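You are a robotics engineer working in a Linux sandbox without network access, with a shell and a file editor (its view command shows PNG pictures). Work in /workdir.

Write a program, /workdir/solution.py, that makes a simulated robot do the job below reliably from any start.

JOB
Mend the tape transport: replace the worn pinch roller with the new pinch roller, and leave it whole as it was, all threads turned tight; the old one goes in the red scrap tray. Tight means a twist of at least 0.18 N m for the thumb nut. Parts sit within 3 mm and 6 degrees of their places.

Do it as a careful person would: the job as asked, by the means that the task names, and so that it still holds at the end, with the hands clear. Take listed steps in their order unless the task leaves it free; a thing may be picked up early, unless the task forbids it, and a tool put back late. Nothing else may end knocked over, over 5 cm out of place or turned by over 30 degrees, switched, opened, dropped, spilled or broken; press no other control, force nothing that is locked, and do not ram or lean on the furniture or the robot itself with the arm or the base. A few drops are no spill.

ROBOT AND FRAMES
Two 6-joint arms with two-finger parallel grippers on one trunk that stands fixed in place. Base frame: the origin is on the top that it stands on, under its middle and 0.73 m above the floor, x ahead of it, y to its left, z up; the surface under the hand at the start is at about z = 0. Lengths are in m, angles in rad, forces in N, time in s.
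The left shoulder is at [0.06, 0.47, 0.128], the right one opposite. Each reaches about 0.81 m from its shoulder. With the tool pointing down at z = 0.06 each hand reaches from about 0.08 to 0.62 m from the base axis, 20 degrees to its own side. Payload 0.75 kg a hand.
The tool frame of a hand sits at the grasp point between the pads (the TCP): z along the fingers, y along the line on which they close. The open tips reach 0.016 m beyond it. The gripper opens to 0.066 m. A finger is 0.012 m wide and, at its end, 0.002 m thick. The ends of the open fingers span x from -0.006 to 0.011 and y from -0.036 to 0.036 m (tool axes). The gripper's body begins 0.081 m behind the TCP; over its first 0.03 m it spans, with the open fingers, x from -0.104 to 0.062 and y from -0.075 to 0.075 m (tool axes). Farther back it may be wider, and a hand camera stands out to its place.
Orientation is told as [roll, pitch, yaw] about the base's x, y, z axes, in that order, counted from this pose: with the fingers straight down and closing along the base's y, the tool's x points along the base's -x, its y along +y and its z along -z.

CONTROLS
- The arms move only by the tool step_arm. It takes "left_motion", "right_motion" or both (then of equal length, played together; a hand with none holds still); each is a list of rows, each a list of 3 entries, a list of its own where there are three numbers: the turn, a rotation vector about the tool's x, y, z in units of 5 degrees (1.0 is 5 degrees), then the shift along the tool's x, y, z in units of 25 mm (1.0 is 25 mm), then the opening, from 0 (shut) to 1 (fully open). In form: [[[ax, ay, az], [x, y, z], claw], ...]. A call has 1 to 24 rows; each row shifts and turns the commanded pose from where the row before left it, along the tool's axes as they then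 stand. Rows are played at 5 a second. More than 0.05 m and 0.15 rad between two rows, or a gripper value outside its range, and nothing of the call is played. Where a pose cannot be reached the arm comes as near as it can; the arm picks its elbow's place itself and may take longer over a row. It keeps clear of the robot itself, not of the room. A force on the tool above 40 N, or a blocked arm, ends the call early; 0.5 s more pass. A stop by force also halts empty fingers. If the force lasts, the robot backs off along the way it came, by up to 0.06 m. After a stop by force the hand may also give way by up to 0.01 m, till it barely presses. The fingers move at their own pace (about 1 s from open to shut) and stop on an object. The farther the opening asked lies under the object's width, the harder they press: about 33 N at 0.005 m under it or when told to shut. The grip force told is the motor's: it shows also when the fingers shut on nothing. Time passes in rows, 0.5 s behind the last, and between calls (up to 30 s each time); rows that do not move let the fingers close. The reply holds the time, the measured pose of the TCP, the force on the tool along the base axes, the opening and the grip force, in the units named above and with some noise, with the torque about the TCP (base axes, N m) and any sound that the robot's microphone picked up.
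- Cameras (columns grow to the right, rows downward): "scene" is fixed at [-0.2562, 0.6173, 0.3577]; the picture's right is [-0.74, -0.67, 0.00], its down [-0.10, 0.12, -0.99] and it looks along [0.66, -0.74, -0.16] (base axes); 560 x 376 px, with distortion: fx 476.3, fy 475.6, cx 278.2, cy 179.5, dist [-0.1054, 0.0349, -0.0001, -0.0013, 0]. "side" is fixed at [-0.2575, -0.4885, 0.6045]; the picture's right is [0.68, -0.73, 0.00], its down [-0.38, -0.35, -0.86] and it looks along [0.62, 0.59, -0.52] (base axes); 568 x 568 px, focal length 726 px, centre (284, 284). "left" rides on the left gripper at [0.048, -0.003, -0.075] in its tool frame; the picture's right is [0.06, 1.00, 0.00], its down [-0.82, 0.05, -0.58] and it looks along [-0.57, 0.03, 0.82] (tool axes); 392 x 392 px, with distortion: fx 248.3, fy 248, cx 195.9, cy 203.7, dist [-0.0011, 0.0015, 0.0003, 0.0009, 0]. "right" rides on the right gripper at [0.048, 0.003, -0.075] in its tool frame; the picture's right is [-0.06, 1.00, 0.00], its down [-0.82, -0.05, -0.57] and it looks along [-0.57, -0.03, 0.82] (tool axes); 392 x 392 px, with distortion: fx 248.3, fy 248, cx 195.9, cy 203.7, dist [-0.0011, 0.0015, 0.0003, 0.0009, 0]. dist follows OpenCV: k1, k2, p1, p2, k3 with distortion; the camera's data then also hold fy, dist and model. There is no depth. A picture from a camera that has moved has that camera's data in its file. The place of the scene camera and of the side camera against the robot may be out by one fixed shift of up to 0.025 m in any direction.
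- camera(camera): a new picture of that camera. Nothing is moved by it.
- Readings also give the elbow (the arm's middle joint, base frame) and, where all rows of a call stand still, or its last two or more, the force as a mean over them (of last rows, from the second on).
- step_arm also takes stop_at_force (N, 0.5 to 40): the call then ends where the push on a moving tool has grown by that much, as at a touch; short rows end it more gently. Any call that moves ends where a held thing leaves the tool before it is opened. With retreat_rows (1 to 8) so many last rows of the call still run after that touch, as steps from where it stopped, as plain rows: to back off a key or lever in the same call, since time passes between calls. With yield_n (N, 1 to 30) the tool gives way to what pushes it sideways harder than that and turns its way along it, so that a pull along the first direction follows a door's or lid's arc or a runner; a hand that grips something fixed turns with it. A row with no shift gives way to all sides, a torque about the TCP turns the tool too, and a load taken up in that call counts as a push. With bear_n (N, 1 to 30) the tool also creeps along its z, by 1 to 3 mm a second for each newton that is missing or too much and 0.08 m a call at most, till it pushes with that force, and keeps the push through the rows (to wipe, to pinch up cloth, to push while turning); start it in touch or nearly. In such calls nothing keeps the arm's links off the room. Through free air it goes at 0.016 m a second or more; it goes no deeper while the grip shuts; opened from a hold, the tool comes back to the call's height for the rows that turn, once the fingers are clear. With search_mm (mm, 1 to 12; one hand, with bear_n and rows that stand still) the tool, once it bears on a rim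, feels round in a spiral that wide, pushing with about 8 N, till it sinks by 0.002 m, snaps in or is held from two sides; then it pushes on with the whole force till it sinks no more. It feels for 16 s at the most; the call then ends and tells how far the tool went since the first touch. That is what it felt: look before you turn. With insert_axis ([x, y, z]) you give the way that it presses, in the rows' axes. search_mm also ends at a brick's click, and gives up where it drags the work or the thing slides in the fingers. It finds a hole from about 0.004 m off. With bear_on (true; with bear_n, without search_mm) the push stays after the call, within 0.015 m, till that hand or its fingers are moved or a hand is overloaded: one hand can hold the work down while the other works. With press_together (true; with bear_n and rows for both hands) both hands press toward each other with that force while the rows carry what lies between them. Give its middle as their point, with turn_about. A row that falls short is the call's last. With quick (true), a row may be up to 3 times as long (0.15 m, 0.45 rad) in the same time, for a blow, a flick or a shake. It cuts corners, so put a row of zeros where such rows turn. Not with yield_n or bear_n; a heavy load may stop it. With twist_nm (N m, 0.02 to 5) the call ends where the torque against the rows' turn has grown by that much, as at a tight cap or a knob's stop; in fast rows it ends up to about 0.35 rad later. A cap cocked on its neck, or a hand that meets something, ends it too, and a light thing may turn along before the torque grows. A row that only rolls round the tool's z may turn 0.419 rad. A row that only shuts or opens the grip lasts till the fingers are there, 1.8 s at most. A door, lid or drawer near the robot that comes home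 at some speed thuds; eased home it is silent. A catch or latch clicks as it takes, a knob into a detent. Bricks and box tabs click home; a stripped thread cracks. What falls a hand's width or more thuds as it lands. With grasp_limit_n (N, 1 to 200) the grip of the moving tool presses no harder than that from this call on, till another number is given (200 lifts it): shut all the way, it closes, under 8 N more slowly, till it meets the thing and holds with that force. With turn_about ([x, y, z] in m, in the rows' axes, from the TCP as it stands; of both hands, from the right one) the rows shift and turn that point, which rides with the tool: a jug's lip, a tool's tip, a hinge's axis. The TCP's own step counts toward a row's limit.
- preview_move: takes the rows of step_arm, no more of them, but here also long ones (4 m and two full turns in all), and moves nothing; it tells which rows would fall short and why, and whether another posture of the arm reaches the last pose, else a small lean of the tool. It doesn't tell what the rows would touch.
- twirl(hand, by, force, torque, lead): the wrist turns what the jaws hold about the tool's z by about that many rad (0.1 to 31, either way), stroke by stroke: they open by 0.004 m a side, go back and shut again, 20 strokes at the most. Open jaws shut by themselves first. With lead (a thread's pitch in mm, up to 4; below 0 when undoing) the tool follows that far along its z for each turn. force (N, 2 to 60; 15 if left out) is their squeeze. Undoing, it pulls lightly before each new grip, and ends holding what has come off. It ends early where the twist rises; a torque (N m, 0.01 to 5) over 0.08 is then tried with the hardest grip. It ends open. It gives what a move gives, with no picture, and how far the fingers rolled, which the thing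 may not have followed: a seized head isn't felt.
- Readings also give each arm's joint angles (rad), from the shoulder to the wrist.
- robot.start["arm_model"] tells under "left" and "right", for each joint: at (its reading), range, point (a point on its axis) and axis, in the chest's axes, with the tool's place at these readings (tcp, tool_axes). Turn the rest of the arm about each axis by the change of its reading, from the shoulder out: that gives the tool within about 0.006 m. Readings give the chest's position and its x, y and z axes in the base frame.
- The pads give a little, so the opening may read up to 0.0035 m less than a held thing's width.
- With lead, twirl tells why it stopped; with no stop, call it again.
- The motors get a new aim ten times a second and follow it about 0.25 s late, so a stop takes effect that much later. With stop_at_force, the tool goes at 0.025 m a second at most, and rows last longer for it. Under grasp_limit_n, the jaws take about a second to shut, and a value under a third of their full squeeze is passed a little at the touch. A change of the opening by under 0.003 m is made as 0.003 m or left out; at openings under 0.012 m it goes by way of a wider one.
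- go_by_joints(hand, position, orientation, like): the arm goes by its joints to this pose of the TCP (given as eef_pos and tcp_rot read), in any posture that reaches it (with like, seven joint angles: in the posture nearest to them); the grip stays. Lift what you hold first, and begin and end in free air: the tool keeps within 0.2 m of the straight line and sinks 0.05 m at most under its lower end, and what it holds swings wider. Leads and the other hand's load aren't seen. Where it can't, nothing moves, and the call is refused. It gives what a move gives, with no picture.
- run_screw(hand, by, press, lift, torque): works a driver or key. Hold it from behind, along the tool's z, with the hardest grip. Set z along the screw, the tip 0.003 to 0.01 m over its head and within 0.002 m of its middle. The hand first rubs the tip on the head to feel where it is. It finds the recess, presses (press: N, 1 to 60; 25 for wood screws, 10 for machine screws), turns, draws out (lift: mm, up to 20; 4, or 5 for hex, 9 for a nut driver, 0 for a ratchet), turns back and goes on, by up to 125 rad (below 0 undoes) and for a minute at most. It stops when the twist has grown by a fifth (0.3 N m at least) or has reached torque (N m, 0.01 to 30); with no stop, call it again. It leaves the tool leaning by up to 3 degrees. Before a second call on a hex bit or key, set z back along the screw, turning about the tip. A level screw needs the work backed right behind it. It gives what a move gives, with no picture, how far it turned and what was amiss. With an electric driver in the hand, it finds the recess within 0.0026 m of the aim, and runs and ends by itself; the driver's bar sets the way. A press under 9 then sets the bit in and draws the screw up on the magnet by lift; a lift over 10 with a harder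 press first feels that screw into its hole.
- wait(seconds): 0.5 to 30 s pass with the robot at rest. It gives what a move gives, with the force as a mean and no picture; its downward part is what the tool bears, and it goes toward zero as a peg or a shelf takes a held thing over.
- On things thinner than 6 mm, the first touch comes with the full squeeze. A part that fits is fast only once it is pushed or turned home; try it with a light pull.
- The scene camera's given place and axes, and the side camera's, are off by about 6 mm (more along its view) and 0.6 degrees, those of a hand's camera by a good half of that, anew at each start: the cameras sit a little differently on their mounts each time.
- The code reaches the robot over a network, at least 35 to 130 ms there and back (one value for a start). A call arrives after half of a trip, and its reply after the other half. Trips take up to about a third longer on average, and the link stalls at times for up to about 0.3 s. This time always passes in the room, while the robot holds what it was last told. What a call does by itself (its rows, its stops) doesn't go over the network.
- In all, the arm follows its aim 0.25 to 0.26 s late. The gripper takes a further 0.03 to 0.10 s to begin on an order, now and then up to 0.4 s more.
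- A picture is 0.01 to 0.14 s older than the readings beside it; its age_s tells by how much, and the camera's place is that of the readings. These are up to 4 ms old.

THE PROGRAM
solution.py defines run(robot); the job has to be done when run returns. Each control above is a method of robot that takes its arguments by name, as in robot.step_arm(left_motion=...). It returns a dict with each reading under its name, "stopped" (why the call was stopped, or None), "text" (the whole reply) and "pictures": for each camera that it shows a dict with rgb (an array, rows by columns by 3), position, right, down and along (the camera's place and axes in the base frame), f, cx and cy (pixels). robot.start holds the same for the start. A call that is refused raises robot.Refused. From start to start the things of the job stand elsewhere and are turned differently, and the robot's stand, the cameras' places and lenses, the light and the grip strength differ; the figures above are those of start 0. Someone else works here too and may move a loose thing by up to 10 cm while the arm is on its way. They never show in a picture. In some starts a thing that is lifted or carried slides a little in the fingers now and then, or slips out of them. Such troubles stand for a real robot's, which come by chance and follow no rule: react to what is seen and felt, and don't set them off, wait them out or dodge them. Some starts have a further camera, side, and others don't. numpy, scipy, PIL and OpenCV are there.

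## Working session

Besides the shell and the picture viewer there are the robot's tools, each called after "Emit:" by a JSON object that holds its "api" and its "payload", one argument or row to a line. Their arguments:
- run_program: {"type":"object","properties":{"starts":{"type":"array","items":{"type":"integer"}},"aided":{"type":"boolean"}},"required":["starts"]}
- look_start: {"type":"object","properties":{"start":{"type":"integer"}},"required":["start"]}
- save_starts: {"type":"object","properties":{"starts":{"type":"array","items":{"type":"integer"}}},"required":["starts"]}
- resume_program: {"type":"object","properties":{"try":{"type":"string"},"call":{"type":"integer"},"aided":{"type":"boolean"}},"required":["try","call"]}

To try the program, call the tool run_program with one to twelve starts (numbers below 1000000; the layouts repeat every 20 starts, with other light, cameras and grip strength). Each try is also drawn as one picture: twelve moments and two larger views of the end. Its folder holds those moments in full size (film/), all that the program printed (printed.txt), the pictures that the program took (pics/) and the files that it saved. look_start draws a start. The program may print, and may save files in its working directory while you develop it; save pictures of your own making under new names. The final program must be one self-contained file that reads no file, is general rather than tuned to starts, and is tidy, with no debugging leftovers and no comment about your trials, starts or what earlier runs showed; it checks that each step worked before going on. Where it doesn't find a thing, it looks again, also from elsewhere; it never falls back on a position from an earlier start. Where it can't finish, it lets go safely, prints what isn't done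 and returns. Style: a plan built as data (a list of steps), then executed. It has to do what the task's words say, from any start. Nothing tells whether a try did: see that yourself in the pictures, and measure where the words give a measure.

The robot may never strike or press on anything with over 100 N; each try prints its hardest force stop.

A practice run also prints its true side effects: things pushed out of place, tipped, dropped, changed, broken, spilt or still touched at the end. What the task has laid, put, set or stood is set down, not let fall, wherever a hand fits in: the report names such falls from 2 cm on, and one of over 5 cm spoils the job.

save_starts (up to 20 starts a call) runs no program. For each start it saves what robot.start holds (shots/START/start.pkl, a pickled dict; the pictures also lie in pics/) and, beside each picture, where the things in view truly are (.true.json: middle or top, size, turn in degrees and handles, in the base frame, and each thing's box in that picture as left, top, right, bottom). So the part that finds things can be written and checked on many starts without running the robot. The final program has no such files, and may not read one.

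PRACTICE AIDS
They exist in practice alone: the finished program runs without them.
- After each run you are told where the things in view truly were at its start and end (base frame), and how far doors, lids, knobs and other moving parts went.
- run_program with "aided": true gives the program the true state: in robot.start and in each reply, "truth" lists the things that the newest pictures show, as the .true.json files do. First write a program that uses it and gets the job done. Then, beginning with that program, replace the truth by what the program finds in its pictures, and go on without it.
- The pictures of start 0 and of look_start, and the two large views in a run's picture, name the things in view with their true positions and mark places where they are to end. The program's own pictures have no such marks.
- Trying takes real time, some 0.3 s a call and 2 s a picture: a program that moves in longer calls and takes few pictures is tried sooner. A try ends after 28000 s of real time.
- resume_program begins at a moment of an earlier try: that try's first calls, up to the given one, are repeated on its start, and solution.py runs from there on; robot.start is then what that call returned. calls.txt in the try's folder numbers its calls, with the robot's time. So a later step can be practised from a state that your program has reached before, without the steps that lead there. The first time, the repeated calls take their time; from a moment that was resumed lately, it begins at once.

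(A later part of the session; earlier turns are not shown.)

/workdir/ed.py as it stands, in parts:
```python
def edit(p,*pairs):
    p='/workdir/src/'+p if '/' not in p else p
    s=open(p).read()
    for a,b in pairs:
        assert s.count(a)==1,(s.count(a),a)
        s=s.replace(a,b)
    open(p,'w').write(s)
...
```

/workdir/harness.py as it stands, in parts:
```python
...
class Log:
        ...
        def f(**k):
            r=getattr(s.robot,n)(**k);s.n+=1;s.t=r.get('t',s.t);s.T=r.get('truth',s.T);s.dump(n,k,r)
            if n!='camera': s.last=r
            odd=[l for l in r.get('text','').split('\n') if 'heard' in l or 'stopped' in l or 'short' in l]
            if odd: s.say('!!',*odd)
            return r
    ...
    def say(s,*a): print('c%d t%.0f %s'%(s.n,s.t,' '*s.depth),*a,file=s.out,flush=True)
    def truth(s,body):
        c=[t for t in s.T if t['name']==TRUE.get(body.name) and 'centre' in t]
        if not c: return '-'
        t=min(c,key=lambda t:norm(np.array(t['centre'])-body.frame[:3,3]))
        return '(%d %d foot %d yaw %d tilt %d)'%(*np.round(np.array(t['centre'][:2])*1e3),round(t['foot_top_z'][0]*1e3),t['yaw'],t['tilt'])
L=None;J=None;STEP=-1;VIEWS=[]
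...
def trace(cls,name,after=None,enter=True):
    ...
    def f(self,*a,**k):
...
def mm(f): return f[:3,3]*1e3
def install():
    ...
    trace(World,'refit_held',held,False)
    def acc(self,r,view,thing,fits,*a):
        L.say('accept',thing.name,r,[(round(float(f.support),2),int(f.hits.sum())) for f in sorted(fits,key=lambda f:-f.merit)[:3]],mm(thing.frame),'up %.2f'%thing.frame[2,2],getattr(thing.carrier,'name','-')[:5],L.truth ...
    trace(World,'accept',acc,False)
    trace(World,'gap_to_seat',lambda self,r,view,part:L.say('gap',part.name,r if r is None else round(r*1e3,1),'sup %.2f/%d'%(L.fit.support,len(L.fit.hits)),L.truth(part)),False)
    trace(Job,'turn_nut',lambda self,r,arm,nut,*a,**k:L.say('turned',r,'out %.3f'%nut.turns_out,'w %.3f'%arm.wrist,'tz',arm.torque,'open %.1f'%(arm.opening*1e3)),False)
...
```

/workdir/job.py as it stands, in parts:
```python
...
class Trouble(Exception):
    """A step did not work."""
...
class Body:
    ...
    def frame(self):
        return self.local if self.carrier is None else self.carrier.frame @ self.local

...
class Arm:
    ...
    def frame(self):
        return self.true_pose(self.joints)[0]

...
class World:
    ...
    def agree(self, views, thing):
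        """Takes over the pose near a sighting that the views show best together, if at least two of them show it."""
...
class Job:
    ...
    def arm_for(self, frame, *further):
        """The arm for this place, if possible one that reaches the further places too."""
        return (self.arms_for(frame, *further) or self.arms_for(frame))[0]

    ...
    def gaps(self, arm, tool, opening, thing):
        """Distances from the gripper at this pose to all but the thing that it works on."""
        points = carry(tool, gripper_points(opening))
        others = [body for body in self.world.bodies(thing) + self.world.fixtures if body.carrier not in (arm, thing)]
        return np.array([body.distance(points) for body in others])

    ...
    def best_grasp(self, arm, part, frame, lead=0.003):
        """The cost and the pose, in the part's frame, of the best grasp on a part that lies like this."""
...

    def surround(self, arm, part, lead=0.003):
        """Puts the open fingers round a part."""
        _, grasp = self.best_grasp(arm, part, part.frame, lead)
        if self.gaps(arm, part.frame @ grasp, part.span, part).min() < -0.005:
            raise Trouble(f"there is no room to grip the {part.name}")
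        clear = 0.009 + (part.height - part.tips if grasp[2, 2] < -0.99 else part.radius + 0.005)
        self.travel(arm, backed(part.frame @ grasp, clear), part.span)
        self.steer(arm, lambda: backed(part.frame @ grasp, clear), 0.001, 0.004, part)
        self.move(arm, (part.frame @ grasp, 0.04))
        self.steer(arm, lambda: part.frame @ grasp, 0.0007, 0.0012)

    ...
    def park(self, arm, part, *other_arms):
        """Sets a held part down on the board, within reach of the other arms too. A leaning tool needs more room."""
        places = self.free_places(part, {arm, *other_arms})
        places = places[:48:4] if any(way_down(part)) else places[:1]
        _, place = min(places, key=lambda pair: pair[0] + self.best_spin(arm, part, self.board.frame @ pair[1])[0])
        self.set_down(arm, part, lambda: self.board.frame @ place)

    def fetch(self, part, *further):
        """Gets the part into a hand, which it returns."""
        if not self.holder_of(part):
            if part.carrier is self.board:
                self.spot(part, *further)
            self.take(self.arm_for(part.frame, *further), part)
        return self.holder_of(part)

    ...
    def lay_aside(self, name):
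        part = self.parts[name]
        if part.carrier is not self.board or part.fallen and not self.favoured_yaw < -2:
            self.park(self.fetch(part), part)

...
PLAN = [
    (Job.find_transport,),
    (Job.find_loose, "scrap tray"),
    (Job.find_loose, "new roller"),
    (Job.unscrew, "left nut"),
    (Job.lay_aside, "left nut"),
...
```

```bash
cd /workdir; sed -n 401,800p src/e_job.py
```

```text
    def bring(self, part, goal):
        """Gets the part well into a hand that reaches the goal, by way of the board where need be."""
        for _ in range(6):
            arm = self.fetch(part, goal)
            if arm not in self.arms_for(goal):
                self.park(arm, part, *self.arms.values())
            elif sits_well(part):
                return arm
            else:
                self.park(arm, part)
        raise Trouble(f"the {part.name} cannot be gripped well")

    # putting on

    def height_of(self, part):
        """Height of the part's highest hole, in the deck's frame."""
        return carry(inv(self.deck.frame) @ part.frame, part.holes)[:, 2].max()

    def enter(self, arm, part):
        """Gets a held part onto its pins. Returns the tool's pose for each height of the part.

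        It is poised on the arc on which the shoulder alone lowers it, so that no other joint can lead it astray.
        """
        def cost(spin):
            tool = self.deck.frame @ part.seat @ level(0, 0, 0, spin) @ inv(part.local)
            return self.effort(arm, tool, part.span, part)

        def aim(height, probe=(0, 0)):
            return self.deck.frame @ level(*(part.seat[:2, 3] + probe), height, spin) @ inv(part.local)

        def poised(probe):
            height = np.clip(self.height_of(part), top + 0.003, top + 0.007)
            return arm.true_pose(arm.dipped(entry - height, arm.reach(aim(entry, probe))))[0]

        top, entry = part.entries[0], part.entries[-1]
        spin = min(AROUND if part.round else [0], key=cost)
        self.travel(arm, aim(top + 0.018))
        self.look_at_deck(arm)
        self.move(arm, (poised((0, 0)), 0.025), touching=True)
        for probe in PROBES:
            self.steer(arm, lambda: poised(probe), 0.0004 if part.round else 0.0006, 0.002)
            for _ in range(3):
                before = self.height_of(part)
                self.dip(arm, before - entry + 0.006)
                self.look_at_deck(arm)
                height = self.height_of(part)
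                if height < entry - 0.0027:
                    return aim
                aside = norm((inv(self.deck.frame @ part.seat) @ part.frame)[:2, 3]) > 0.0012
                if height > before - 0.0005 or aside and min(abs(height - step) for step in part.entries) < 0.001:
                    break
            self.dip(arm, self.height_of(part) - top - 0.007)
            if not sits_well(part, 0.0025):
                break
        raise Trouble(f"the {part.name} does not go on")

    def dip(self, arm, depth):
        """Lowers the hand slowly by the shoulder alone; a depth below zero raises it."""
        count = int(abs(depth) / 0.003) + 1
        arm.play([arm.dipped(depth * min(1, step / count)) for step in range(1, count + 2)], touching=True)
        self.check_hold(arm)
        self.world.shake_deck(0.0005)

    def lower(self, arm, part, aim):
        """Slides a held part down its pins, easing it where it jams."""
        seat, jams = part.seat[2, 3], 0
        while self.height_of(part) > seat + 0.003 and jams < 3:
            before = self.height_of(part)
            self.move(arm, (aim(max(before - 0.016, seat - 0.003)), 0.025), touching=True)
            self.world.shake_deck(0.0005)
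            self.look_at_deck(arm)
            if self.height_of(part) > max(before - 0.006, seat + 0.003):
                jams += 1
                self.move(arm, (aim(self.height_of(part) + 0.002), 0.02), touching=True)

    def has_snapped(self):
        return any("snap" in sound for sound in self.sounds)

    def press(self, arm, part):
        """Presses on a part with the shut fingers, harder and harder till it snaps home."""
        local = min((part.seat @ hand(0, 0, part.height + TIP, yaw) @ pose((-0.004, 0, 0)) for yaw in AROUND),
                    key=lambda local: self.effort(arm, self.deck.frame @ local, 0, part))
        self.travel(arm, raised(self.deck.frame @ local, 0.025), 0)
        self.steer(arm, lambda: raised(self.deck.frame @ local, 0.014), 0.0007, 0.003)
        goal = self.deck.frame @ local
        self.move(arm, (raised(goal, 0.003), 0.012), touching=True)
        for force in range(9, 40, 5):
            joints = arm.reach(raised(goal, arm.frame[2, 3] - goal[2, 3] - 0.002))
            if not arm.play([joints] * 3, touching=True, force=-force) or self.has_snapped():
                break
        self.world.shake_deck(0.001)
        self.move(arm, (raised(arm.frame, 0.04), 0.06), opening=0.04)

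    # nuts

    def reach_nut(self, nut):
        """Returns the arm for a nut on its stud, with its fingers round it."""
        arm = self.arm_for(nut.frame)
        if norm((inv(arm.frame) @ nut.frame)[:3, 3] - (0, 0, TIP + nut.tips)) > 0.012:
            self.surround(arm, nut, lead=0)
        return arm

    def wind_back(self, arm, nut, wrist, follow=0.6, lead=0.0):
        """Opens, turns the wrist back and centres the fingers on the nut, which they follow up its stud."""
        height = nut.tips + TIP + follow * PITCH * np.clip(nut.turns_out, 0, THREAD_TURNS)

        def aim(lead):
            x, y, z = (self.deck.frame @ nut.seat)[:3, 3]
            return hand(x, y, z + height, yaw_of(arm.frame)) @ pose((-lead, 0, 0))

        joints = arm.rolled(arm.wrist, arm.reach(aim(0)))
        if not arm.play([arm.joints, nut.width + 0.01, joints, arm.rolled(wrist, joints)]):
            raise Trouble(f"the {arm.side} arm was hindered: {arm.hindrance}")
        self.world.shake_deck(0.0004)
        self.steer(arm, lambda: aim(lead), 0.0009, 0.002)

    def turn_nut(self, arm, nut, wrist, **options):
        """Grips the nut on its stud and turns the wrist to this angle. Returns whether it got there."""
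        before, joints = arm.wrist, arm.joints
        arm.play([nut.width - 0.007, joints, arm.rolled(wrist, joints)], touching=True, **options)
        self.count_turns(arm, nut, before)
        return not arm.hindrance

    def twist_nut(self, arm, nut, angle):
        """Turns the gripped nut a little tighter. Returns the torque beyond what the wrist shows when idle."""
        before = arm.wrist
        arm.twist(angle)
        self.count_turns(arm, nut, before)
        return arm.torque - np.mean(self.idle_torques[arm.side])

    @staticmethod
    def count_turns(arm, nut, wrist_before):
        nut.turns_out += (arm.wrist - wrist_before) / TURN
        if abs(arm.opening - nut.width) > 0.004:
            raise Trouble(f"the fingers lost the {nut.name}")

    def comes_off(self, arm, nut):
        """Tries the gripped nut with a light pull. If it comes, the hand holds it."""
        nut.put(raised(self.deck.frame @ nut.seat, PITCH * THREAD_TURNS), arm)
        if self.draw(arm, 0.005, 3):
            nut.turns_out = THREAD_TURNS
            return True
        nut.carrier, nut.local = self.deck, nut.seat
        return False

    def run_down(self, arm, nut):
        """Turns the nut down its stud till it binds, feeling its way over the last part."""
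        while nut.turns_out > -3:
            self.wind_back(arm, nut, STROKE)
            free = np.clip(TURN * (nut.turns_out - 0.35), 0, 2 * STROKE)
            if not self.turn_nut(arm, nut, STROKE - free, twist_nm=0.25):
                return
            if free > STROKE and arm.torque < 0.3:
                self.idle_torques[arm.side].append(arm.torque)
            for angle in [0.0] + [0.12] * int((arm.wrist + STROKE) / 0.12):
                if self.twist_nut(arm, nut, angle) > BINDS and self.twist_nut(arm, nut, 0.0) > BINDS:
                    return
        raise Trouble(f"the {nut.name} turns without getting tight")

    def firm_up(self, arm, nut):
        """Takes the nut deeper between the pads and twists it step by step. Returns whether it got tight."""
        self.wind_back(arm, nut, np.clip(arm.wrist, 1 - STROKE, STROKE), lead=0.003)
        self.turn_nut(arm, nut, arm.wrist)
        torques = [0.0] * 6
        for _ in range(18):
            torques.append(self.twist_nut(arm, nut, 0.025 if max(torques[-2:]) < TIGHT else 0.008))
            if np.mean(torques[-3:]) > TIGHT or np.mean(torques[-6:]) > HOLDS:
                return True
        return False

    # steps

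    def find_transport(self):
        views = [(arm, None) for arm in self.arms.values()]
        views += [(arm, hand(0.24, share * arm.pivots[0, 1], 0.27))
                  for share in (0.3, 0.6) for arm in self.arms.values()]
        for arm, tool in views:
            if tool is not None:
                self.travel(arm, tool, FULL_OPENING)
            if self.world.find_deck(arm.picture(), arm, with_board=True):
                break
        else:
            raise Trouble("the transport is not to be found")
        for arm in reversed(self.arms_for()):
            toward = np.sign(arm.pivots[0, 1] - self.deck.frame[1, 3])
            for tool in (hand(-0.1, toward * 0.2, 0.23), hand(-0.04, toward * 0.16, 0.19, -toward * 1.3)):
                self.travel(arm, self.deck.frame @ tool, FULL_OPENING)
                self.look(arm)
            if not arm.acquainted:
                raise Trouble(f"the {arm.side} camera does not see the transport")

    def find_loose(self, name):
        self.seek(self.parts.get(name, self.tray))

    def unscrew(self, name):
        nut = self.parts[name]
        if nut.carrier is not self.deck:
            return
        arm, nut.untouched = self.reach_nut(nut), False
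        for _ in range(12):
            last = nut.turns_out + 2 * STROKE / TURN > THREAD_TURNS + 0.3
            self.wind_back(arm, nut, -STROKE, follow=1.0 if last else 0.6)
            self.turn_nut(arm, nut, STROKE)
            if last and self.comes_off(arm, nut):
                return self.lift(arm, nut, True)
        raise Trouble(f"the {name} does not come off")

    def lay_aside(self, name):
        part = self.parts[name]
        if part.carrier is not self.board or part.fallen and not self.favoured_yaw < -2:
            self.park(self.fetch(part), part)

    def pull_off(self, name, cap_name):
        """The smooth cap gives the pads too little hold, so it rides off on the rubber roller under it."""
        roller, cap = self.parts[name], self.parts[cap_name]
        if roller.carrier is self.deck:
            arm = self.arm_for(roller.frame)
            self.surround(arm, roller, lead=0.004)
            self.close_on(arm, roller)
            if cap.carrier is self.deck:
                cap.carrier, cap.local, cap.untouched = roller, level(0, 0, roller.height), False
            if not self.draw(arm, 0.010, 30):
                roller.carrier, roller.local = self.deck, roller.seat
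                raise Trouble(f"the {cap_name} does not come loose")
            self.lift(arm, roller, True)
        if self.holder_of(roller):
            self.park(roller.carrier, roller, self.arm_for(self.tray.frame))
        if cap.carrier is roller:
            cap.put(cap.frame, self.board)
            self.spot(cap)
        self.lay_aside(cap_name)
        self.lay_aside(name)
        self.sounds.clear()

    def is_seated(self, part):
        return part.carrier is self.deck and part.local[2, 3] < part.seat[2, 3] + 0.003

    def put_on(self, name):
        part = self.parts[name]
        if self.is_seated(part):
            return
        arm = self.bring(part, self.deck.frame @ part.seat)
        self.lower(arm, part, self.enter(arm, part))
        self.let_go(arm, part, self.deck)
        if not self.inspect(arm, part, 0.003):
            raise Trouble(f"the {name} is not in its place")

    def push_home(self, name):
        self.put_on(name)
        part = self.parts[name]
        arm = self.arm_for(part.frame)
        for _ in range(3):
            if not self.has_snapped():
                self.press(arm, part)
        if not (self.has_snapped() or self.inspect(arm, part, 0.0005)):
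            raise Trouble(f"the {name} is not home")

    def is_in_tray(self, part):
        place = carry(inv(self.tray.frame) @ part.frame, part.centre)
        return part.carrier is self.board and np.abs(place).max() < 0.026

    def scrap(self, name):
        part = self.parts[name]
        if self.is_in_tray(part):
            return
        arm = self.bring(part, self.tray.frame)
        view = next(self.look_around(arm, self.tray.frame[:3, 3]))
        if not (self.world.refit(view, self.tray) or self.world.find(view, self.tray, self.tray.frame[:3, 3], 0.2)):
            self.park(arm, part)
            self.seek(self.tray)
            raise Trouble("the scrap tray was not where it had been")
        if arm.stretch(self.tray.frame) > FULL_STRETCH + 0.01:
            raise Trouble("the scrap tray is out of reach")
        self.set_down(arm, part, lambda: self.tray.frame @ level(0, 0, TRAY_FLOOR), self.tray)
        if not self.is_in_tray(part):
            raise Trouble(f"the {name} is not in the tray")

    def start_nut(self, name):
        """Sets the nut on its stud and turns it till the thread has taken it."""
        nut = self.parts[name]
        if nut.carrier is not self.deck:
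            self.enter(self.bring(nut, self.deck.frame @ nut.seat), nut)
            nut.carrier, nut.local, nut.turns_out = self.deck, nut.seat, THREAD_TURNS
        arm = self.reach_nut(nut)
        for _ in range(3):
            if nut.turns_out > THREAD_TURNS - 1.5:
                self.wind_back(arm, nut, STROKE, follow=0.5)
                self.turn_nut(arm, nut, -STROKE, force=-6)
        if self.comes_off(arm, nut):
            raise Trouble(f"the thread did not take the {name}")

    def tighten(self, name):
        nut = self.parts[name]
        if nut.carrier is not self.deck:
            self.start_nut(name)
        arm = self.reach_nut(nut)
        for _ in range(4):
            self.run_down(arm, nut)
            if self.firm_up(arm, nut):
                self.let_go(arm, nut, self.deck)
                if not self.inspect(arm, nut, 0.002):
                    raise Trouble(f"the {name} is stuck above its seat")
                return
        raise Trouble(f"the {name} does not get tight")

    def clear_hands(self):
        for arm in self.arms.values():
            self.rest(arm)

    # running

    def recover(self, names):
        """Frees the hands from where a step broke off, keeping what they hold, and looks how things stand."""
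        for arm in self.arms.values():
            if arm.side in self.resting:
                continue
            if not self.world.held_by(arm):
                arm.play([arm.joints, min(FULL_OPENING, arm.opening + 0.012)], touching=True)
            self.move(arm, (raised(arm.frame, max(0.01, 0.18 - arm.frame[2, 3])), 0.05))
            self.world.shake_deck(0.002)
            if self.look(arm).puzzling:
                views = self.look_around(arm, self.deck.frame[:3, 3])
                if not any(not view.puzzling or self.world.find_deck(view, arm, with_board=False) for view in views):
                    raise Trouble("the transport is not to be found")
        for part in [self.parts[name] for name in names if name in self.parts]:
            if part.carrier is self.deck and not part.untouched:
                self.inspect(self.arm_for(part.frame), part, 0.002)
            if part.astray:
                self.spot(part)

    def attempt(self, step, *names):
        """Does one step, trying again from another side after trouble. Returns whether it got done."""
        for again, yaw in enumerate(FAVOURED_YAWS):
            self.favoured_yaw = yaw
            try:
                if again:
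                    self.recover(names)
                step(self, *names)
                return True
            except (Trouble, np.linalg.LinAlgError) as trouble:
                print(f"{' '.join((step.__name__, *names))}: {trouble}")
        return False

    def give_up(self):
        for arm in self.arms.values():
            part = self.world.held_by(arm)
            if part:
                self.park(arm, part)
        self.clear_hands()


PLAN = [
    (Job.find_transport,),
    (Job.find_loose, "scrap tray"),
    (Job.find_loose, "new roller"),
    (Job.unscrew, "left nut"),
    (Job.lay_aside, "left nut"),
    (Job.unscrew, "right nut"),
    (Job.lay_aside, "right nut"),
    (Job.lay_aside, "cover"),
    (Job.lay_aside, "left spacer"),
    (Job.lay_aside, "right spacer"),
    (Job.lay_aside, "shield"),
    (Job.pull_off, "worn roller", "cap"),
    (Job.put_on, "new roller"),
    (Job.put_on, "cap"),
    (Job.push_home, "cap"),
    (Job.scrap, "worn roller"),
    (Job.put_on, "shield"),
    (Job.put_on, "right spacer"),
    (Job.put_on, "left spacer"),
    (Job.put_on, "cover"),
    (Job.start_nut, "right nut"),
    (Job.tighten, "right nut"),
    (Job.start_nut, "left nut"),
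    (Job.tighten, "left nut"),
    (Job.clear_hands,),
]


def run(robot):
    job = Job(robot)
    for number, step in enumerate(PLAN):
        if not job.attempt(*step):
            job.attempt(Job.give_up)
            print("Not done:", "; ".join(" ".join((action.__name__, *names)) for action, *names in PLAN[number:]))
            return
    print("The new pinch roller is in, the transport is whole and the worn roller lies in the scrap tray.")
```

```bash
cd /workdir; cat ed.py; cat sim.py; cat t.sh; cat lg.sh
```

```text
def edit(p,*pairs):
    p='/workdir/src/'+p if '/' not in p else p
    s=open(p).read()
    for a,b in pairs:
        assert s.count(a)==1,(s.count(a),a)
        s=s.replace(a,b)
    open(p,'w').write(s)
def cut(p,a,b,new):
    p='/workdir/src/'+p;s=open(p).read();i=s.index(a);j=s.index(b,i+1) if b else len(s)
    open(p,'w').write(s[:i]+new+s[j:])
"""offline stand-in: kinematic arms, painted pictures, crude contacts. python3 sim.py LAYOUT [first last step]"""
import pickle,sys,os,json,glob,time,numpy as np
sys.path.insert(0,'/workdir')
import job
from job import *
COL={'board':(200,170,110),'tape transport':(70,72,78)}
def truths(n):
    T={}
    for f in glob.glob('/workdir/shots/%d/pics/*.true.json'%n):
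        for t in json.load(open(f))['things']:
            if 'centre' in t:T[t['name']]=t
    return T
class Sim:
    class Refused(Exception): pass
    def __init__(s,n):
        s.start=pickle.load(open('/workdir/shots/%d/start.pkl'%n,'rb'));T=truths(n);rng=s.rng=np.random.default_rng(n)
        s.A={h:Arm(s,h,[]) for h in('left','right')};s.W=W=World(s.A);s.t=0;s.calls=0;s.pics=0
        c=T['tape transport']['centre'];W.board.put(level(c[0],c[1],0));W.deck.put(level(c[0],c[1],0))
        t=T.get('red scrap tray',dict(centre=(.43,c[1]-.265),foot_top_z=[.009],yaw=-90));W.tray.put(level(*t['centre'][:2],t['foot_top_z'][0],np.radians(t['yaw']+90)),W.board)
        t=T['new pinch roller'];W.parts['new roller'].put(level(*t['centre'][:2],.009 if t['foot_top_z'][0]>.005 else 0),W.board)
        for a in s.A.values():
            a.errors[:6]=rng.multivariate_normal(np.zeros(6),a.first_doubt()[:6,:6]*.6);a.cmd=a.told.copy();a.held=None
        s.turns={'left nut':0.,'right nut':0.};s.cap_fast=True;s.r=dict(s.start);s.slips={}
    def on_pins(s,p,frame):
        l=inv(s.W.deck.frame)@frame
        pins=np.array([p.seat[:2,3]] if p.round else list(STUDS.values()))
        if 'nut' in p.name or 'spacer' in p.name: pins=np.array(list(STUDS.values()))
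        h=carry(l,p.holes);d=max(norm(pins-x[:2],axis=1).min() for x in h)
        return d,h[:,2].min()
    def lowest(s,p,frame,was):
        "lowest allowed height of the underside"
        d,z=s.on_pins(p,frame)
        if d<.012:
            inside=was<p.entries[0]-.001
            if d<.0012 or inside:
                if 'nut' in p.name: return .111+min(s.turns[p.name],6.15)*.001
                return p.seat[2,3]+(.0012 if p.name=='cap' and not s.cap_fast else 0)
            return p.entries[0]
        return s.W.floor_under(p,frame[:3,3])-(carry(frame,p.centre)-frame[:3,3])[2]+carry(p.lying(s.quarters(frame)),p.centre)[2]
    def quarters(s,frame): return int(round(np.arccos(np.clip(frame[2,2],-1,1))/(np.pi/2)))
    def row(s,a,cl,k):
        qc,ok=a.solve(a.forward,a.cmd,a.joints);assert ok
        assert abs(qc[5])<3.08,qc
        sag,band=a.slack(qc);q=np.clip(a.joints,qc-sag-band,qc-sag+band);a.tz=.08;p=a.held;stop=None;z0=a.frame[2,3]
        if (q<a.limits[:,0]).any() or (q>a.limits[:,1]).any(): print('LIMIT',a.side,q)
        f,J=a.true_pose(q);force=(f[2,3]-z0)/(J[2]**2/STIFFNESS).sum()
        if p is not None:
            was=s.on_pins(p,p.frame)[1];d=s.on_pins(p,p.frame)[0];dz=0;z=s.on_pins(p,f@p.local)[1]
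            if 'nut' in p.name and d<.003 and was<.1175:
                t=s.turns[p.name];dt=-a.roll_sense*(q[5]-a.joints[5])/TURN
                if t+dt<0:
                    tq=-(t+dt)*TURN*1.95;dt=-tq/2.4/TURN-t;q[5]=a.joints[5]-a.roll_sense*dt*TURN;s.torque[p.name]=max(s.torque.get(p.name,0),tq);a.tz+=tq
                    if tq>k.get('twist_nm',9): stop='the torque grew by the amount asked'
                s.turns[p.name]=min(t+dt,6.15)
                if s.turns[p.name]<6.14: dz=.111+s.turns[p.name]*.001-z;p.local[2,3]-=dz;dz=0
            elif 'roller' in p.name and d<.003 and s.W.parts['cap'].carrier is s.W.deck and s.cap_fast:
                if force>15: s.cap_fast=False;c=s.W.parts['cap'];c.carrier,c.local=p,level(0,0,p.height)
                else: dz=was-z
            if 'nut' in p.name and d<.003 and s.turns[p.name]<6.14 and abs(f[2,3]-z0)>.002:
                p.local=inv(a.frame)@p.frame;p.local[2,3]-=(f[2,3]-z0)*0;dz=z0-f[2,3]
                p.local=inv(a.frame)@pose(carry(s.W.deck.frame,(*p.seat[:2,3],.111+s.turns[p.name]*.001)),p.frame[:3,:3])
            elif not dz: dz=max(0,s.lowest(p,f@p.local,was)-z)
            side=np.zeros(3)
            if was<p.entries[0]-.001 and d<.003:
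                side=(p.frame-a.true_pose(q)[0]@p.local)[:3,3]*(1,1,0)
            if dz or side.any(): q=a.solve(a.true_pose,nudged(a.true_pose(q)[0],np.r_[side+(0,0,dz),0,0,0]),q)[0]
        elif a.opening<.003:
            c=s.W.parts['cap'];tip=carry(inv(c.frame),carry(f,(.004,0,TIP)))
            if norm(tip[:2])<.04 and tip[2]<c.height:
                if -force>15: s.snap=s.snap or not s.cap_fast;s.cap_fast=True;c.local=c.seat;tip=carry(inv(c.frame),carry(f,(.004,0,TIP)))
                q=a.solve(a.true_pose,raised(f,max(0,c.height-tip[2])),q)[0]
        a.joints=q;want=cl*.066
        if a.held is not None and want>a.held.width+.001: s.drop(a)
        if a.held is None and want<a.opening:
            for p in sorted(s.W.parts.values(),key=lambda p:-p.frame[2,3]):
                l=inv(a.frame)@p.frame;c=carry(l,p.centre)
                if p.carrier not in s.A.values() and want<p.width<a.opening+.001 and abs(c[0]-.004)<.01 and abs(c[1])<.006 and -.008-p.centre[2]<c[2]-TIP<p.height-p.centre[2]:
                    l[1,3]-=c[1];p.carrier,p.local,a.held=a,l,p;s.say('took',p.name,(l[:3,3]*1e3).round(1));break
        a.opening=a.held.width if a.held is not None else want
        if a.held is not None and a.held.name in s.slips and a.held.frame[2,3]<.1 and s.on_pins(a.held,a.held.frame)[0]>s.slips[a.held.name]:
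            del s.slips[a.held.name];s.drop(a);a.opening=want;stop='the held thing left the tool'
        pts=carry(a.frame,gripper_points(a.opening))
        for b in s.W.bodies():
            if b is not a.held and b.distance(pts).min()<-.002: s.say('COLLISION',a.side,b.name,round(b.distance(pts).min(),4))
        if a.held is not None:
            pts=carry(a.held.frame,a.held.top_points((1,))*(1,1,0))
            for b in s.W.bodies():
                if b is not a.held and b.distance(pts).min()<-.002: s.say('LOAD COLLISION',a.held.name,b.name,round(b.distance(pts).min(),4))
        return stop
    torque={};last=None;snap=False
    def say(s,*a):
        if a[:3]!=s.last and not(a[0] in('took','left') and 'nut' in a[1] and 0<s.turns[a[1]]<6.14): print('   sim t=%.0f'%s.t,*a,flush=True)
        s.last=a[:3]
    def drop(s,a):
        p=a.held;a.held=None;d,z=s.on_pins(p,p.frame);low=s.lowest(p,p.frame,z);f=p.frame;p.carrier=s.W.board
        s.say('left',p.name,'fall %.1f mm'%((z-low)*1e3),'off pin %.1f'%(d*1e3),f[:3,3].round(3))
        if d<.012: l=inv(s.W.deck.frame)@f;p.carrier,p.local=s.W.deck,level(*p.seat[:2,3],low,yaw_of(l) if p.round else round(yaw_of(l)/np.pi)*np.pi)
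        else:
            n=s.quarters(f) if s.tumble is None else s.tumble;n=0 if n==2 and len(p.shapes)==1 else n;s.tumble=None;c=carry(f,p.centre);yaw=np.arctan2(f[1,2],f[0,2]) if n==1 else yaw_of(f)
            p.put(level(*c[:2],s.W.floor_under(p,c))@p.lying(n,yaw),s.W.board);s.say('lies',p.name,n)
    tumble=None
    def step_arm(s,**k):
        r=dict(s.r);r['stopped']=None;r['text']='';s.calls+=1;s.t+=.6;r['pictures']={}
        for h,a in s.A.items():
            rows=k.get(h+'_motion')
            if not rows: continue
            assert len(rows)<=24
            for tr,sh,cl in rows:
                tr=np.radians(np.array(tr)*5);sh=np.array(sh)*.025;assert 0<=cl<=1
                if norm(sh)>.05 or norm(tr)>(.419 if not sh.any() and not tr[:2].any() else .15): raise s.Refused('row %s %s'%(tr,sh))
                s.t+=.2 if tr.any() or sh.any() or abs(cl*.066-a.opening)<.003 else .7
                a.cmd=a.cmd@pose(sh,turn(tr));r['stopped']=s.row(a,cl,k)
                if r['stopped']: a.cmd=a.forward(a.joints)[0];break
            f=a.forward(a.joints)[0];r[h+'_eef_pos']=f[:3,3];r[h+'_tcp_rot']=Rotation.from_matrix(f[:3,:3]@DOWN).as_euler('xyz')
            r[h+'_joint angles']=np.insert(a.joints,2,0);r[h+'_gripper_width']=a.opening;r[h+'_torque']=[0,0,round(a.tz+s.rng.normal(0,.045),2)]
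            if s.snap: r['text']='heard: a snap';s.snap=False
        r['t']=s.t;s.r=r;return r
    def camera(s,camera):
        a=s.A[camera];p=dict(s.start['pictures'][camera]);c=a.forward(a.joints)[0]@a.mount;s.calls+=1;s.pics+=1;s.t+=.15
        p.update(position=c[:3,3],right=c[:3,0],down=c[:3,1],along=c[:3,2]);v=View(p);v.camera=a.frame@a.mount
        im=np.zeros((784,784,3),np.uint8)+np.uint8((40,80,60));S=[]
        for b in s.W.bodies():
            col=np.array(COL.get(b.name) or np.array(COL['board'])*np.exp((b.tint[0],0,b.tint[1]))*{'cover':1.1,'cap':.8,'shield':.45}.get(b.name,.25 if 'roller' in b.name else .5))
            for i,sh in enumerate(b.shapes):
                if isinstance(sh,Rim): continue
                if isinstance(sh,Disc): an=np.linspace(0,TURN,40);u=np.c_[np.cos(an),np.sin(an)];xy=sh.middle+sh.radius*u;foot=sh.foot
                else:
                    co=np.array([sh.low[:2],(sh.low[0],sh.high[1]),sh.high[:2],(sh.high[0],sh.low[1]),sh.low[:2]]);xy=np.vstack([np.linspace(co[j],co[j+1],30) for j in range(4)]);foot=sh.low[2]
                P=lambda xy,z:carry(b.frame,np.c_[xy,np.full(len(xy),z)])
                k=1 if i==0 else 1.3 if b is s.W.tray else 2 if b is s.W.deck else .75
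                near=sh.top if carry(inv(b.frame),v.camera[:3,3])[2]>foot or b is s.W.deck else foot
                key=P(xy,near)[:,2].mean()-(.02 if b is s.W.deck and i==0 else 0)
                if abs(b.frame[2,2])<.5: key=carry(b.frame,b.centre)[2]-.01*norm(P(xy,near).mean(0)-v.camera[:3,3])
                S.append((key,[(np.vstack([P(xy,foot),P(xy,sh.top)]),col*k*.55),(P(xy,near),col*k)]+[(P(sh.middle+r*u,near),col*(2.2 if col.mean()<60 else .3)) for r in getattr(sh,'rings',())]))
        for _,polys in sorted(S,key=lambda e:e[0]):
            for pts,col in polys:
                q=carry(inv(v.camera),pts);q=q[q[:,2]>.012]
                if len(q)>2: cv2.fillConvexPoly(im,cv2.convexHull(np.round(((v.centre+v.focal*q[:,:2]/q[:,2:])*2+.5)*16).astype(np.int32)),np.clip(col,0,255).tolist(),8,4)
        p['rgb']=np.clip(cv2.resize(im,(392,392),interpolation=cv2.INTER_AREA)+s.rng.normal(0,2,(392,392,3)),0,255).astype(np.uint8);p['dist']=np.zeros(5)
        s.pic=p['rgb'];return {'pictures':{camera:p}}
def nofingers(self,view): self.mount=self.told_mount.copy()
Arm.find_fingers=nofingers
if __name__=='__main__':
    np.set_printoptions(precision=3,suppress=True,linewidth=200)
    n=int(sys.argv[1]);first=int(sys.argv[2]) if len(sys.argv)>2 else 0
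    if first: S,J=pickle.load(open('/tmp/sim%d_%d.pkl'%(n,first),'rb'))
    else: S=Sim(n);J=Job(S)
    for e in sys.argv[3:]: exec(e)
    for i,step in list(enumerate(PLAN))[first:]:
        pickle.dump((S,J),open('/tmp/sim%d_%d.pkl'%(n,i),'wb'));t,c,p,w=S.t,S.calls,S.pics,time.time()
        ok=J.attempt(*step);print(i,step[0].__name__,*step[1:],ok,'t %.0f calls %d pics %d cpu %.0f'%(S.t-t,S.calls-c,S.pics-p,time.time()-w),flush=True)
        if not ok: cv2.imwrite('v/a.png',S.pic[::-1,::-1,::-1]);break
    print(S.t,S.calls,S.pics,S.turns,S.torque,S.cap_fast)
# layout step part tumble
cp /tmp/sim$1_$2.pkl /tmp/sim9$1_$2.pkl
timeout 200 python3 - <<PY
import sys;sys.argv=['x']
from sim import *
import __main__,sim
__main__.Sim=Sim
S,J=pickle.load(open('/tmp/sim$1_$2.pkl','rb'))
p=S.W.parts['$3'];c=carry(p.frame,p.centre)
p.put(level(c[0]+$5,c[1]+$6,S.W.floor_under(p,c+($5,$6,0)))@p.lying($4,.7),S.W.board)
import harness as H;H.L=H.Log(S,0,"/tmp/l$2.txt");H.J=J;H.install();[setattr(a,"robot",H.L) for a in J.arms.values()];t=S.t;print(J.attempt(*PLAN[$2]),S.t-t,'up',p.frame[2,2],p.frame[:3,3])
PY
# lg.sh RUN from to : compact log between calls
awk -v a=$2 -v b=$3 '{n=substr($1,2)+0; if(n>=a&&n<=b)print}' runs/$1/log.txt | grep -v "^c[0-9]* t[0-9]* *\(bring\|fetch\|take\|lift\|let_go\)" | sed 's/ deck \[.*//; s/  */ /g; s/; the commanded.*//; s/ (the readings.*//; s/ (left hand)//; s/ True//; s/^\(c[0-9]*\) t[0-9]*/\1/' | cut -c1-170
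```

```bash
cd /workdir; export OMP_NUM_THREADS=1
python3 - <<'E'
from ed import *
edit('e_job.py',
('''    def lay_aside(self, name):
        part = self.parts[name]
        if part.carrier is not self.board or part.fallen and not self.favoured_yaw < -2:
            self.park(self.fetch(part), part)
''','''    def lay_aside(self, name):
        """Takes a part off and lays it on the board. One that has fallen is picked up if there is room to grip it."""
        part = self.parts[name]
        if part.carrier is not self.board or part.fallen and self.has_room(self.arm_for(part.frame), part):
            self.park(self.fetch(part), part)

    def gather(self):
        """Picks up what has fallen where the cover or the shield was in the way."""
        for name in [name for name, part in self.parts.items() if part.fallen]:
            self.lay_aside(name)
'''),
('''    def surround(self, arm, part, lead=0.003):
        """Puts the open fingers round a part."""
        _, grasp = self.best_grasp(arm, part, part.frame, lead)
        if self.gaps(arm, part.frame @ grasp, part.span, part).min() < -0.005:
            raise Trouble(f"there is no room to grip the {part.name}")
''','''    def has_room(self, arm, part):
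        tool = part.frame @ self.best_grasp(arm, part, part.frame)[1]
        return self.gaps(arm, tool, part.span, part).min() > -0.005

    def surround(self, arm, part, lead=0.003):
        """Puts the open fingers round a part."""
        if not self.has_room(arm, part):
            raise Trouble(f"there is no room to grip the {part.name}")
        _, grasp = self.best_grasp(arm, part, part.frame, lead)
'''),
('''    (Job.lay_aside, "shield"),
''','''    (Job.lay_aside, "shield"),
    (Job.gather,),
'''))
edit('/workdir/harness.py',
('''    def acc(self,r,view,thing,fits,*a):
        L.say('accept',thing.name,r,[(round(float(f.support),2),int(f.hits.sum())) for f in sorted(fits,key=lambda f:-f.merit)[:3]],mm(thing.frame),'up %.2f'%thing.frame[2,2],getattr(thing.carrier,'name','-')[:5],L.truth(thing))
    trace(World,'accept',acc,False)
''','''    def where(thing): return mm(thing.frame),'up %.2f'%thing.frame[2,2],getattr(thing.carrier,'name','-')[:5],L.truth(thing)
    def pl(self,r,view,thing,fits,*a): L.say('plausible',thing.name,len(r),[(round(float(f.support),2),int(f.hits.sum())) for f in sorted(fits,key=lambda f:-f.merit)[:3]])
    trace(World,'plausible',pl,False)
    trace(World,'refit',lambda self,r,view,thing:L.say('refit',thing.name,r,'sup %.2f/%d'%(L.fit.support,len(L.fit.hits)),*where(thing)),False)
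    trace(World,'find',lambda self,r,view,thing,*a:L.say('find',thing.name,r,*(where(thing) if r else ())),False)
    trace(World,'agree',lambda self,r,views,thing:L.say('agree',thing.name,r,*where(thing)),False)
'''))
E
sh build.sh; awk 'length>120' job.py; (python3 sim.py 0 > /tmp/s0.txt 2>&1 & python3 sim.py 11 > /tmp/s11.txt 2>&1; wait); tail -60 /tmp/s0.txt; tail -5 /tmp/s11.txt; grep -c . /tmp/s11.txt; grep "COLL\|False\|:" /tmp/s11.txt
```

```text
   sim t=255 left left spacer fall 0.0 mm off pin 128.5 [0.207 0.16  0.009]
   sim t=255 lies left spacer 0
8 lay_aside left spacer True t 24 calls 16 pics 5 cpu 1
   sim t=268 took right spacer [ 2.9  0.  19.8]
   sim t=285 left right spacer fall 0.0 mm off pin 141.5 [0.208 0.11  0.009]
   sim t=285 lies right spacer 0
9 lay_aside right spacer True t 30 calls 18 pics 5 cpu 1
   sim t=297 took shield [ 3.  -0.  23.2]
   sim t=312 left shield fall 0.0 mm off pin 145.2 [0.35  0.28  0.009]
   sim t=312 lies shield 0
10 lay_aside shield True t 28 calls 18 pics 5 cpu 1
11 gather True t 0 calls 0 pics 0 cpu 0
   sim t=324 took worn roller [ 3.9 -0.  19.7]
   sim t=343 left worn roller fall 0.0 mm off pin 129.9 [ 0.207 -0.     0.009]
   sim t=343 lies worn roller 0
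12 pull_off worn roller cap True t 32 calls 24 pics 6 cpu 1
   sim t=360 took new roller [ 2.8 -0.  19.8]
   sim t=369 left new roller fall 0.0 mm off pin 174.7 [ 0.207 -0.07   0.009]
   sim t=369 lies new roller 0
   sim t=387 took new roller [ 2.9  0.  19.8]
   sim t=405 left new roller fall 0.0 mm off pin 0.6 [0.321 0.062 0.048]
13 put_on new roller True t 60 calls 40 pics 15 cpu 3
   sim t=416 took cap [ 2.8  0.  19.4]
   sim t=431 left cap fall 0.0 mm off pin 0.1 [0.321 0.062 0.066]
14 put_on cap True t 26 calls 21 pics 8 cpu 1
15 push_home cap True t 10 calls 9 pics 2 cpu 0
   sim t=459 took worn roller [ 3.   0.  19.8]
   sim t=474 left worn roller fall 0.0 mm off pin 260.8 [ 0.43  -0.175  0.013]
   sim t=474 lies worn roller 0
16 scrap worn roller True t 32 calls 19 pics 7 cpu 1
   sim t=487 took shield [ 2.9  0.  23.3]
   sim t=507 left shield fall -0.0 mm off pin 0.2 [0.335 0.09  0.081]
17 put_on shield True t 33 calls 26 pics 11 cpu 2
   sim t=519 took right spacer [ 2.9  0.  19.8]
   sim t=538 left right spacer fall -0.0 mm off pin 0.6 [0.336 0.008 0.085]
18 put_on right spacer True t 31 calls 23 pics 10 cpu 2
   sim t=552 took left spacer [ 3.1 -0.  19.7]
   sim t=568 left left spacer fall 0.0 mm off pin 0.1 [0.335 0.172 0.085]
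19 put_on left spacer True t 30 calls 23 pics 10 cpu 1
   sim t=579 took cover [ 2.1  0.  19.9]
   sim t=596 left cover fall 0.9 mm off pin 0.2 [0.335 0.09  0.1  ]
20 put_on cover True t 28 calls 21 pics 9 cpu 1
   sim t=609 took right nut [ 2.8 -0.  19.8]
   sim t=627 left right nut fall -0.0 mm off pin 0.1 [0.335 0.008 0.117]
   sim t=629 took right nut [-0.1 -0.  16.6]
21 start_nut right nut True t 47 calls 26 pics 9 cpu 2
   sim t=731 left right nut fall 0.0 mm off pin 0.3 [0.335 0.008 0.111]
   sim t=734 took right nut [ 2.8 -0.1 19.6]
   sim t=741 left right nut fall -0.0 mm off pin 0.1 [0.335 0.008 0.111]
22 tighten right nut True t 98 calls 51 pics 7 cpu 2
   sim t=755 took left nut [ 2.7 -0.  19.9]
   sim t=769 left left nut fall 0.0 mm off pin 0.3 [0.335 0.172 0.117]
   sim t=771 took left nut [ 0.2  0.  16.7]
23 start_nut left nut True t 44 calls 25 pics 9 cpu 2
   sim t=872 left left nut fall 0.0 mm off pin 0.5 [0.335 0.172 0.111]
   sim t=875 took left nut [ 2.7 -0.1 19.5]
   sim t=884 left left nut fall -0.0 mm off pin 0.1 [0.335 0.172 0.111]
24 tighten left nut True t 99 calls 52 pics 7 cpu 2
25 clear_hands True t 4 calls 1 pics 0 cpu 0
890.2500000000388 523 161 {'left nut': np.float64(-0.015138985560530928), 'right nut': np.float64(-0.01818838179821751)} {'right nut': np.float64(0.3583746974228659), 'left nut': np.float64(0.2811654851582987)} True
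put_on new roller: there is no room to grip the new roller
put_on new roller: there is no room to grip the new roller
put_on new roller: there is no room to grip the new roller
13 put_on new roller False t 40 calls 27 pics 11 cpu 2
395.39999999999134 217 68 {'left nut': 6.15, 'right nut': 6.15} {} False
42
put_on new roller: there is no room to grip the new roller
put_on new roller: there is no room to grip the new roller
put_on new roller: there is no room to grip the new roller
put_on new roller: there is no room to grip the new roller
put_on new roller: there is no room to grip the new roller
put_on new roller: there is no room to grip the new roller
13 put_on new roller False t 40 calls 27 pics 11 cpu 2
395.39999999999134 217 68 {'left nut': 6.15, 'right nut': 6.15} {} False
```

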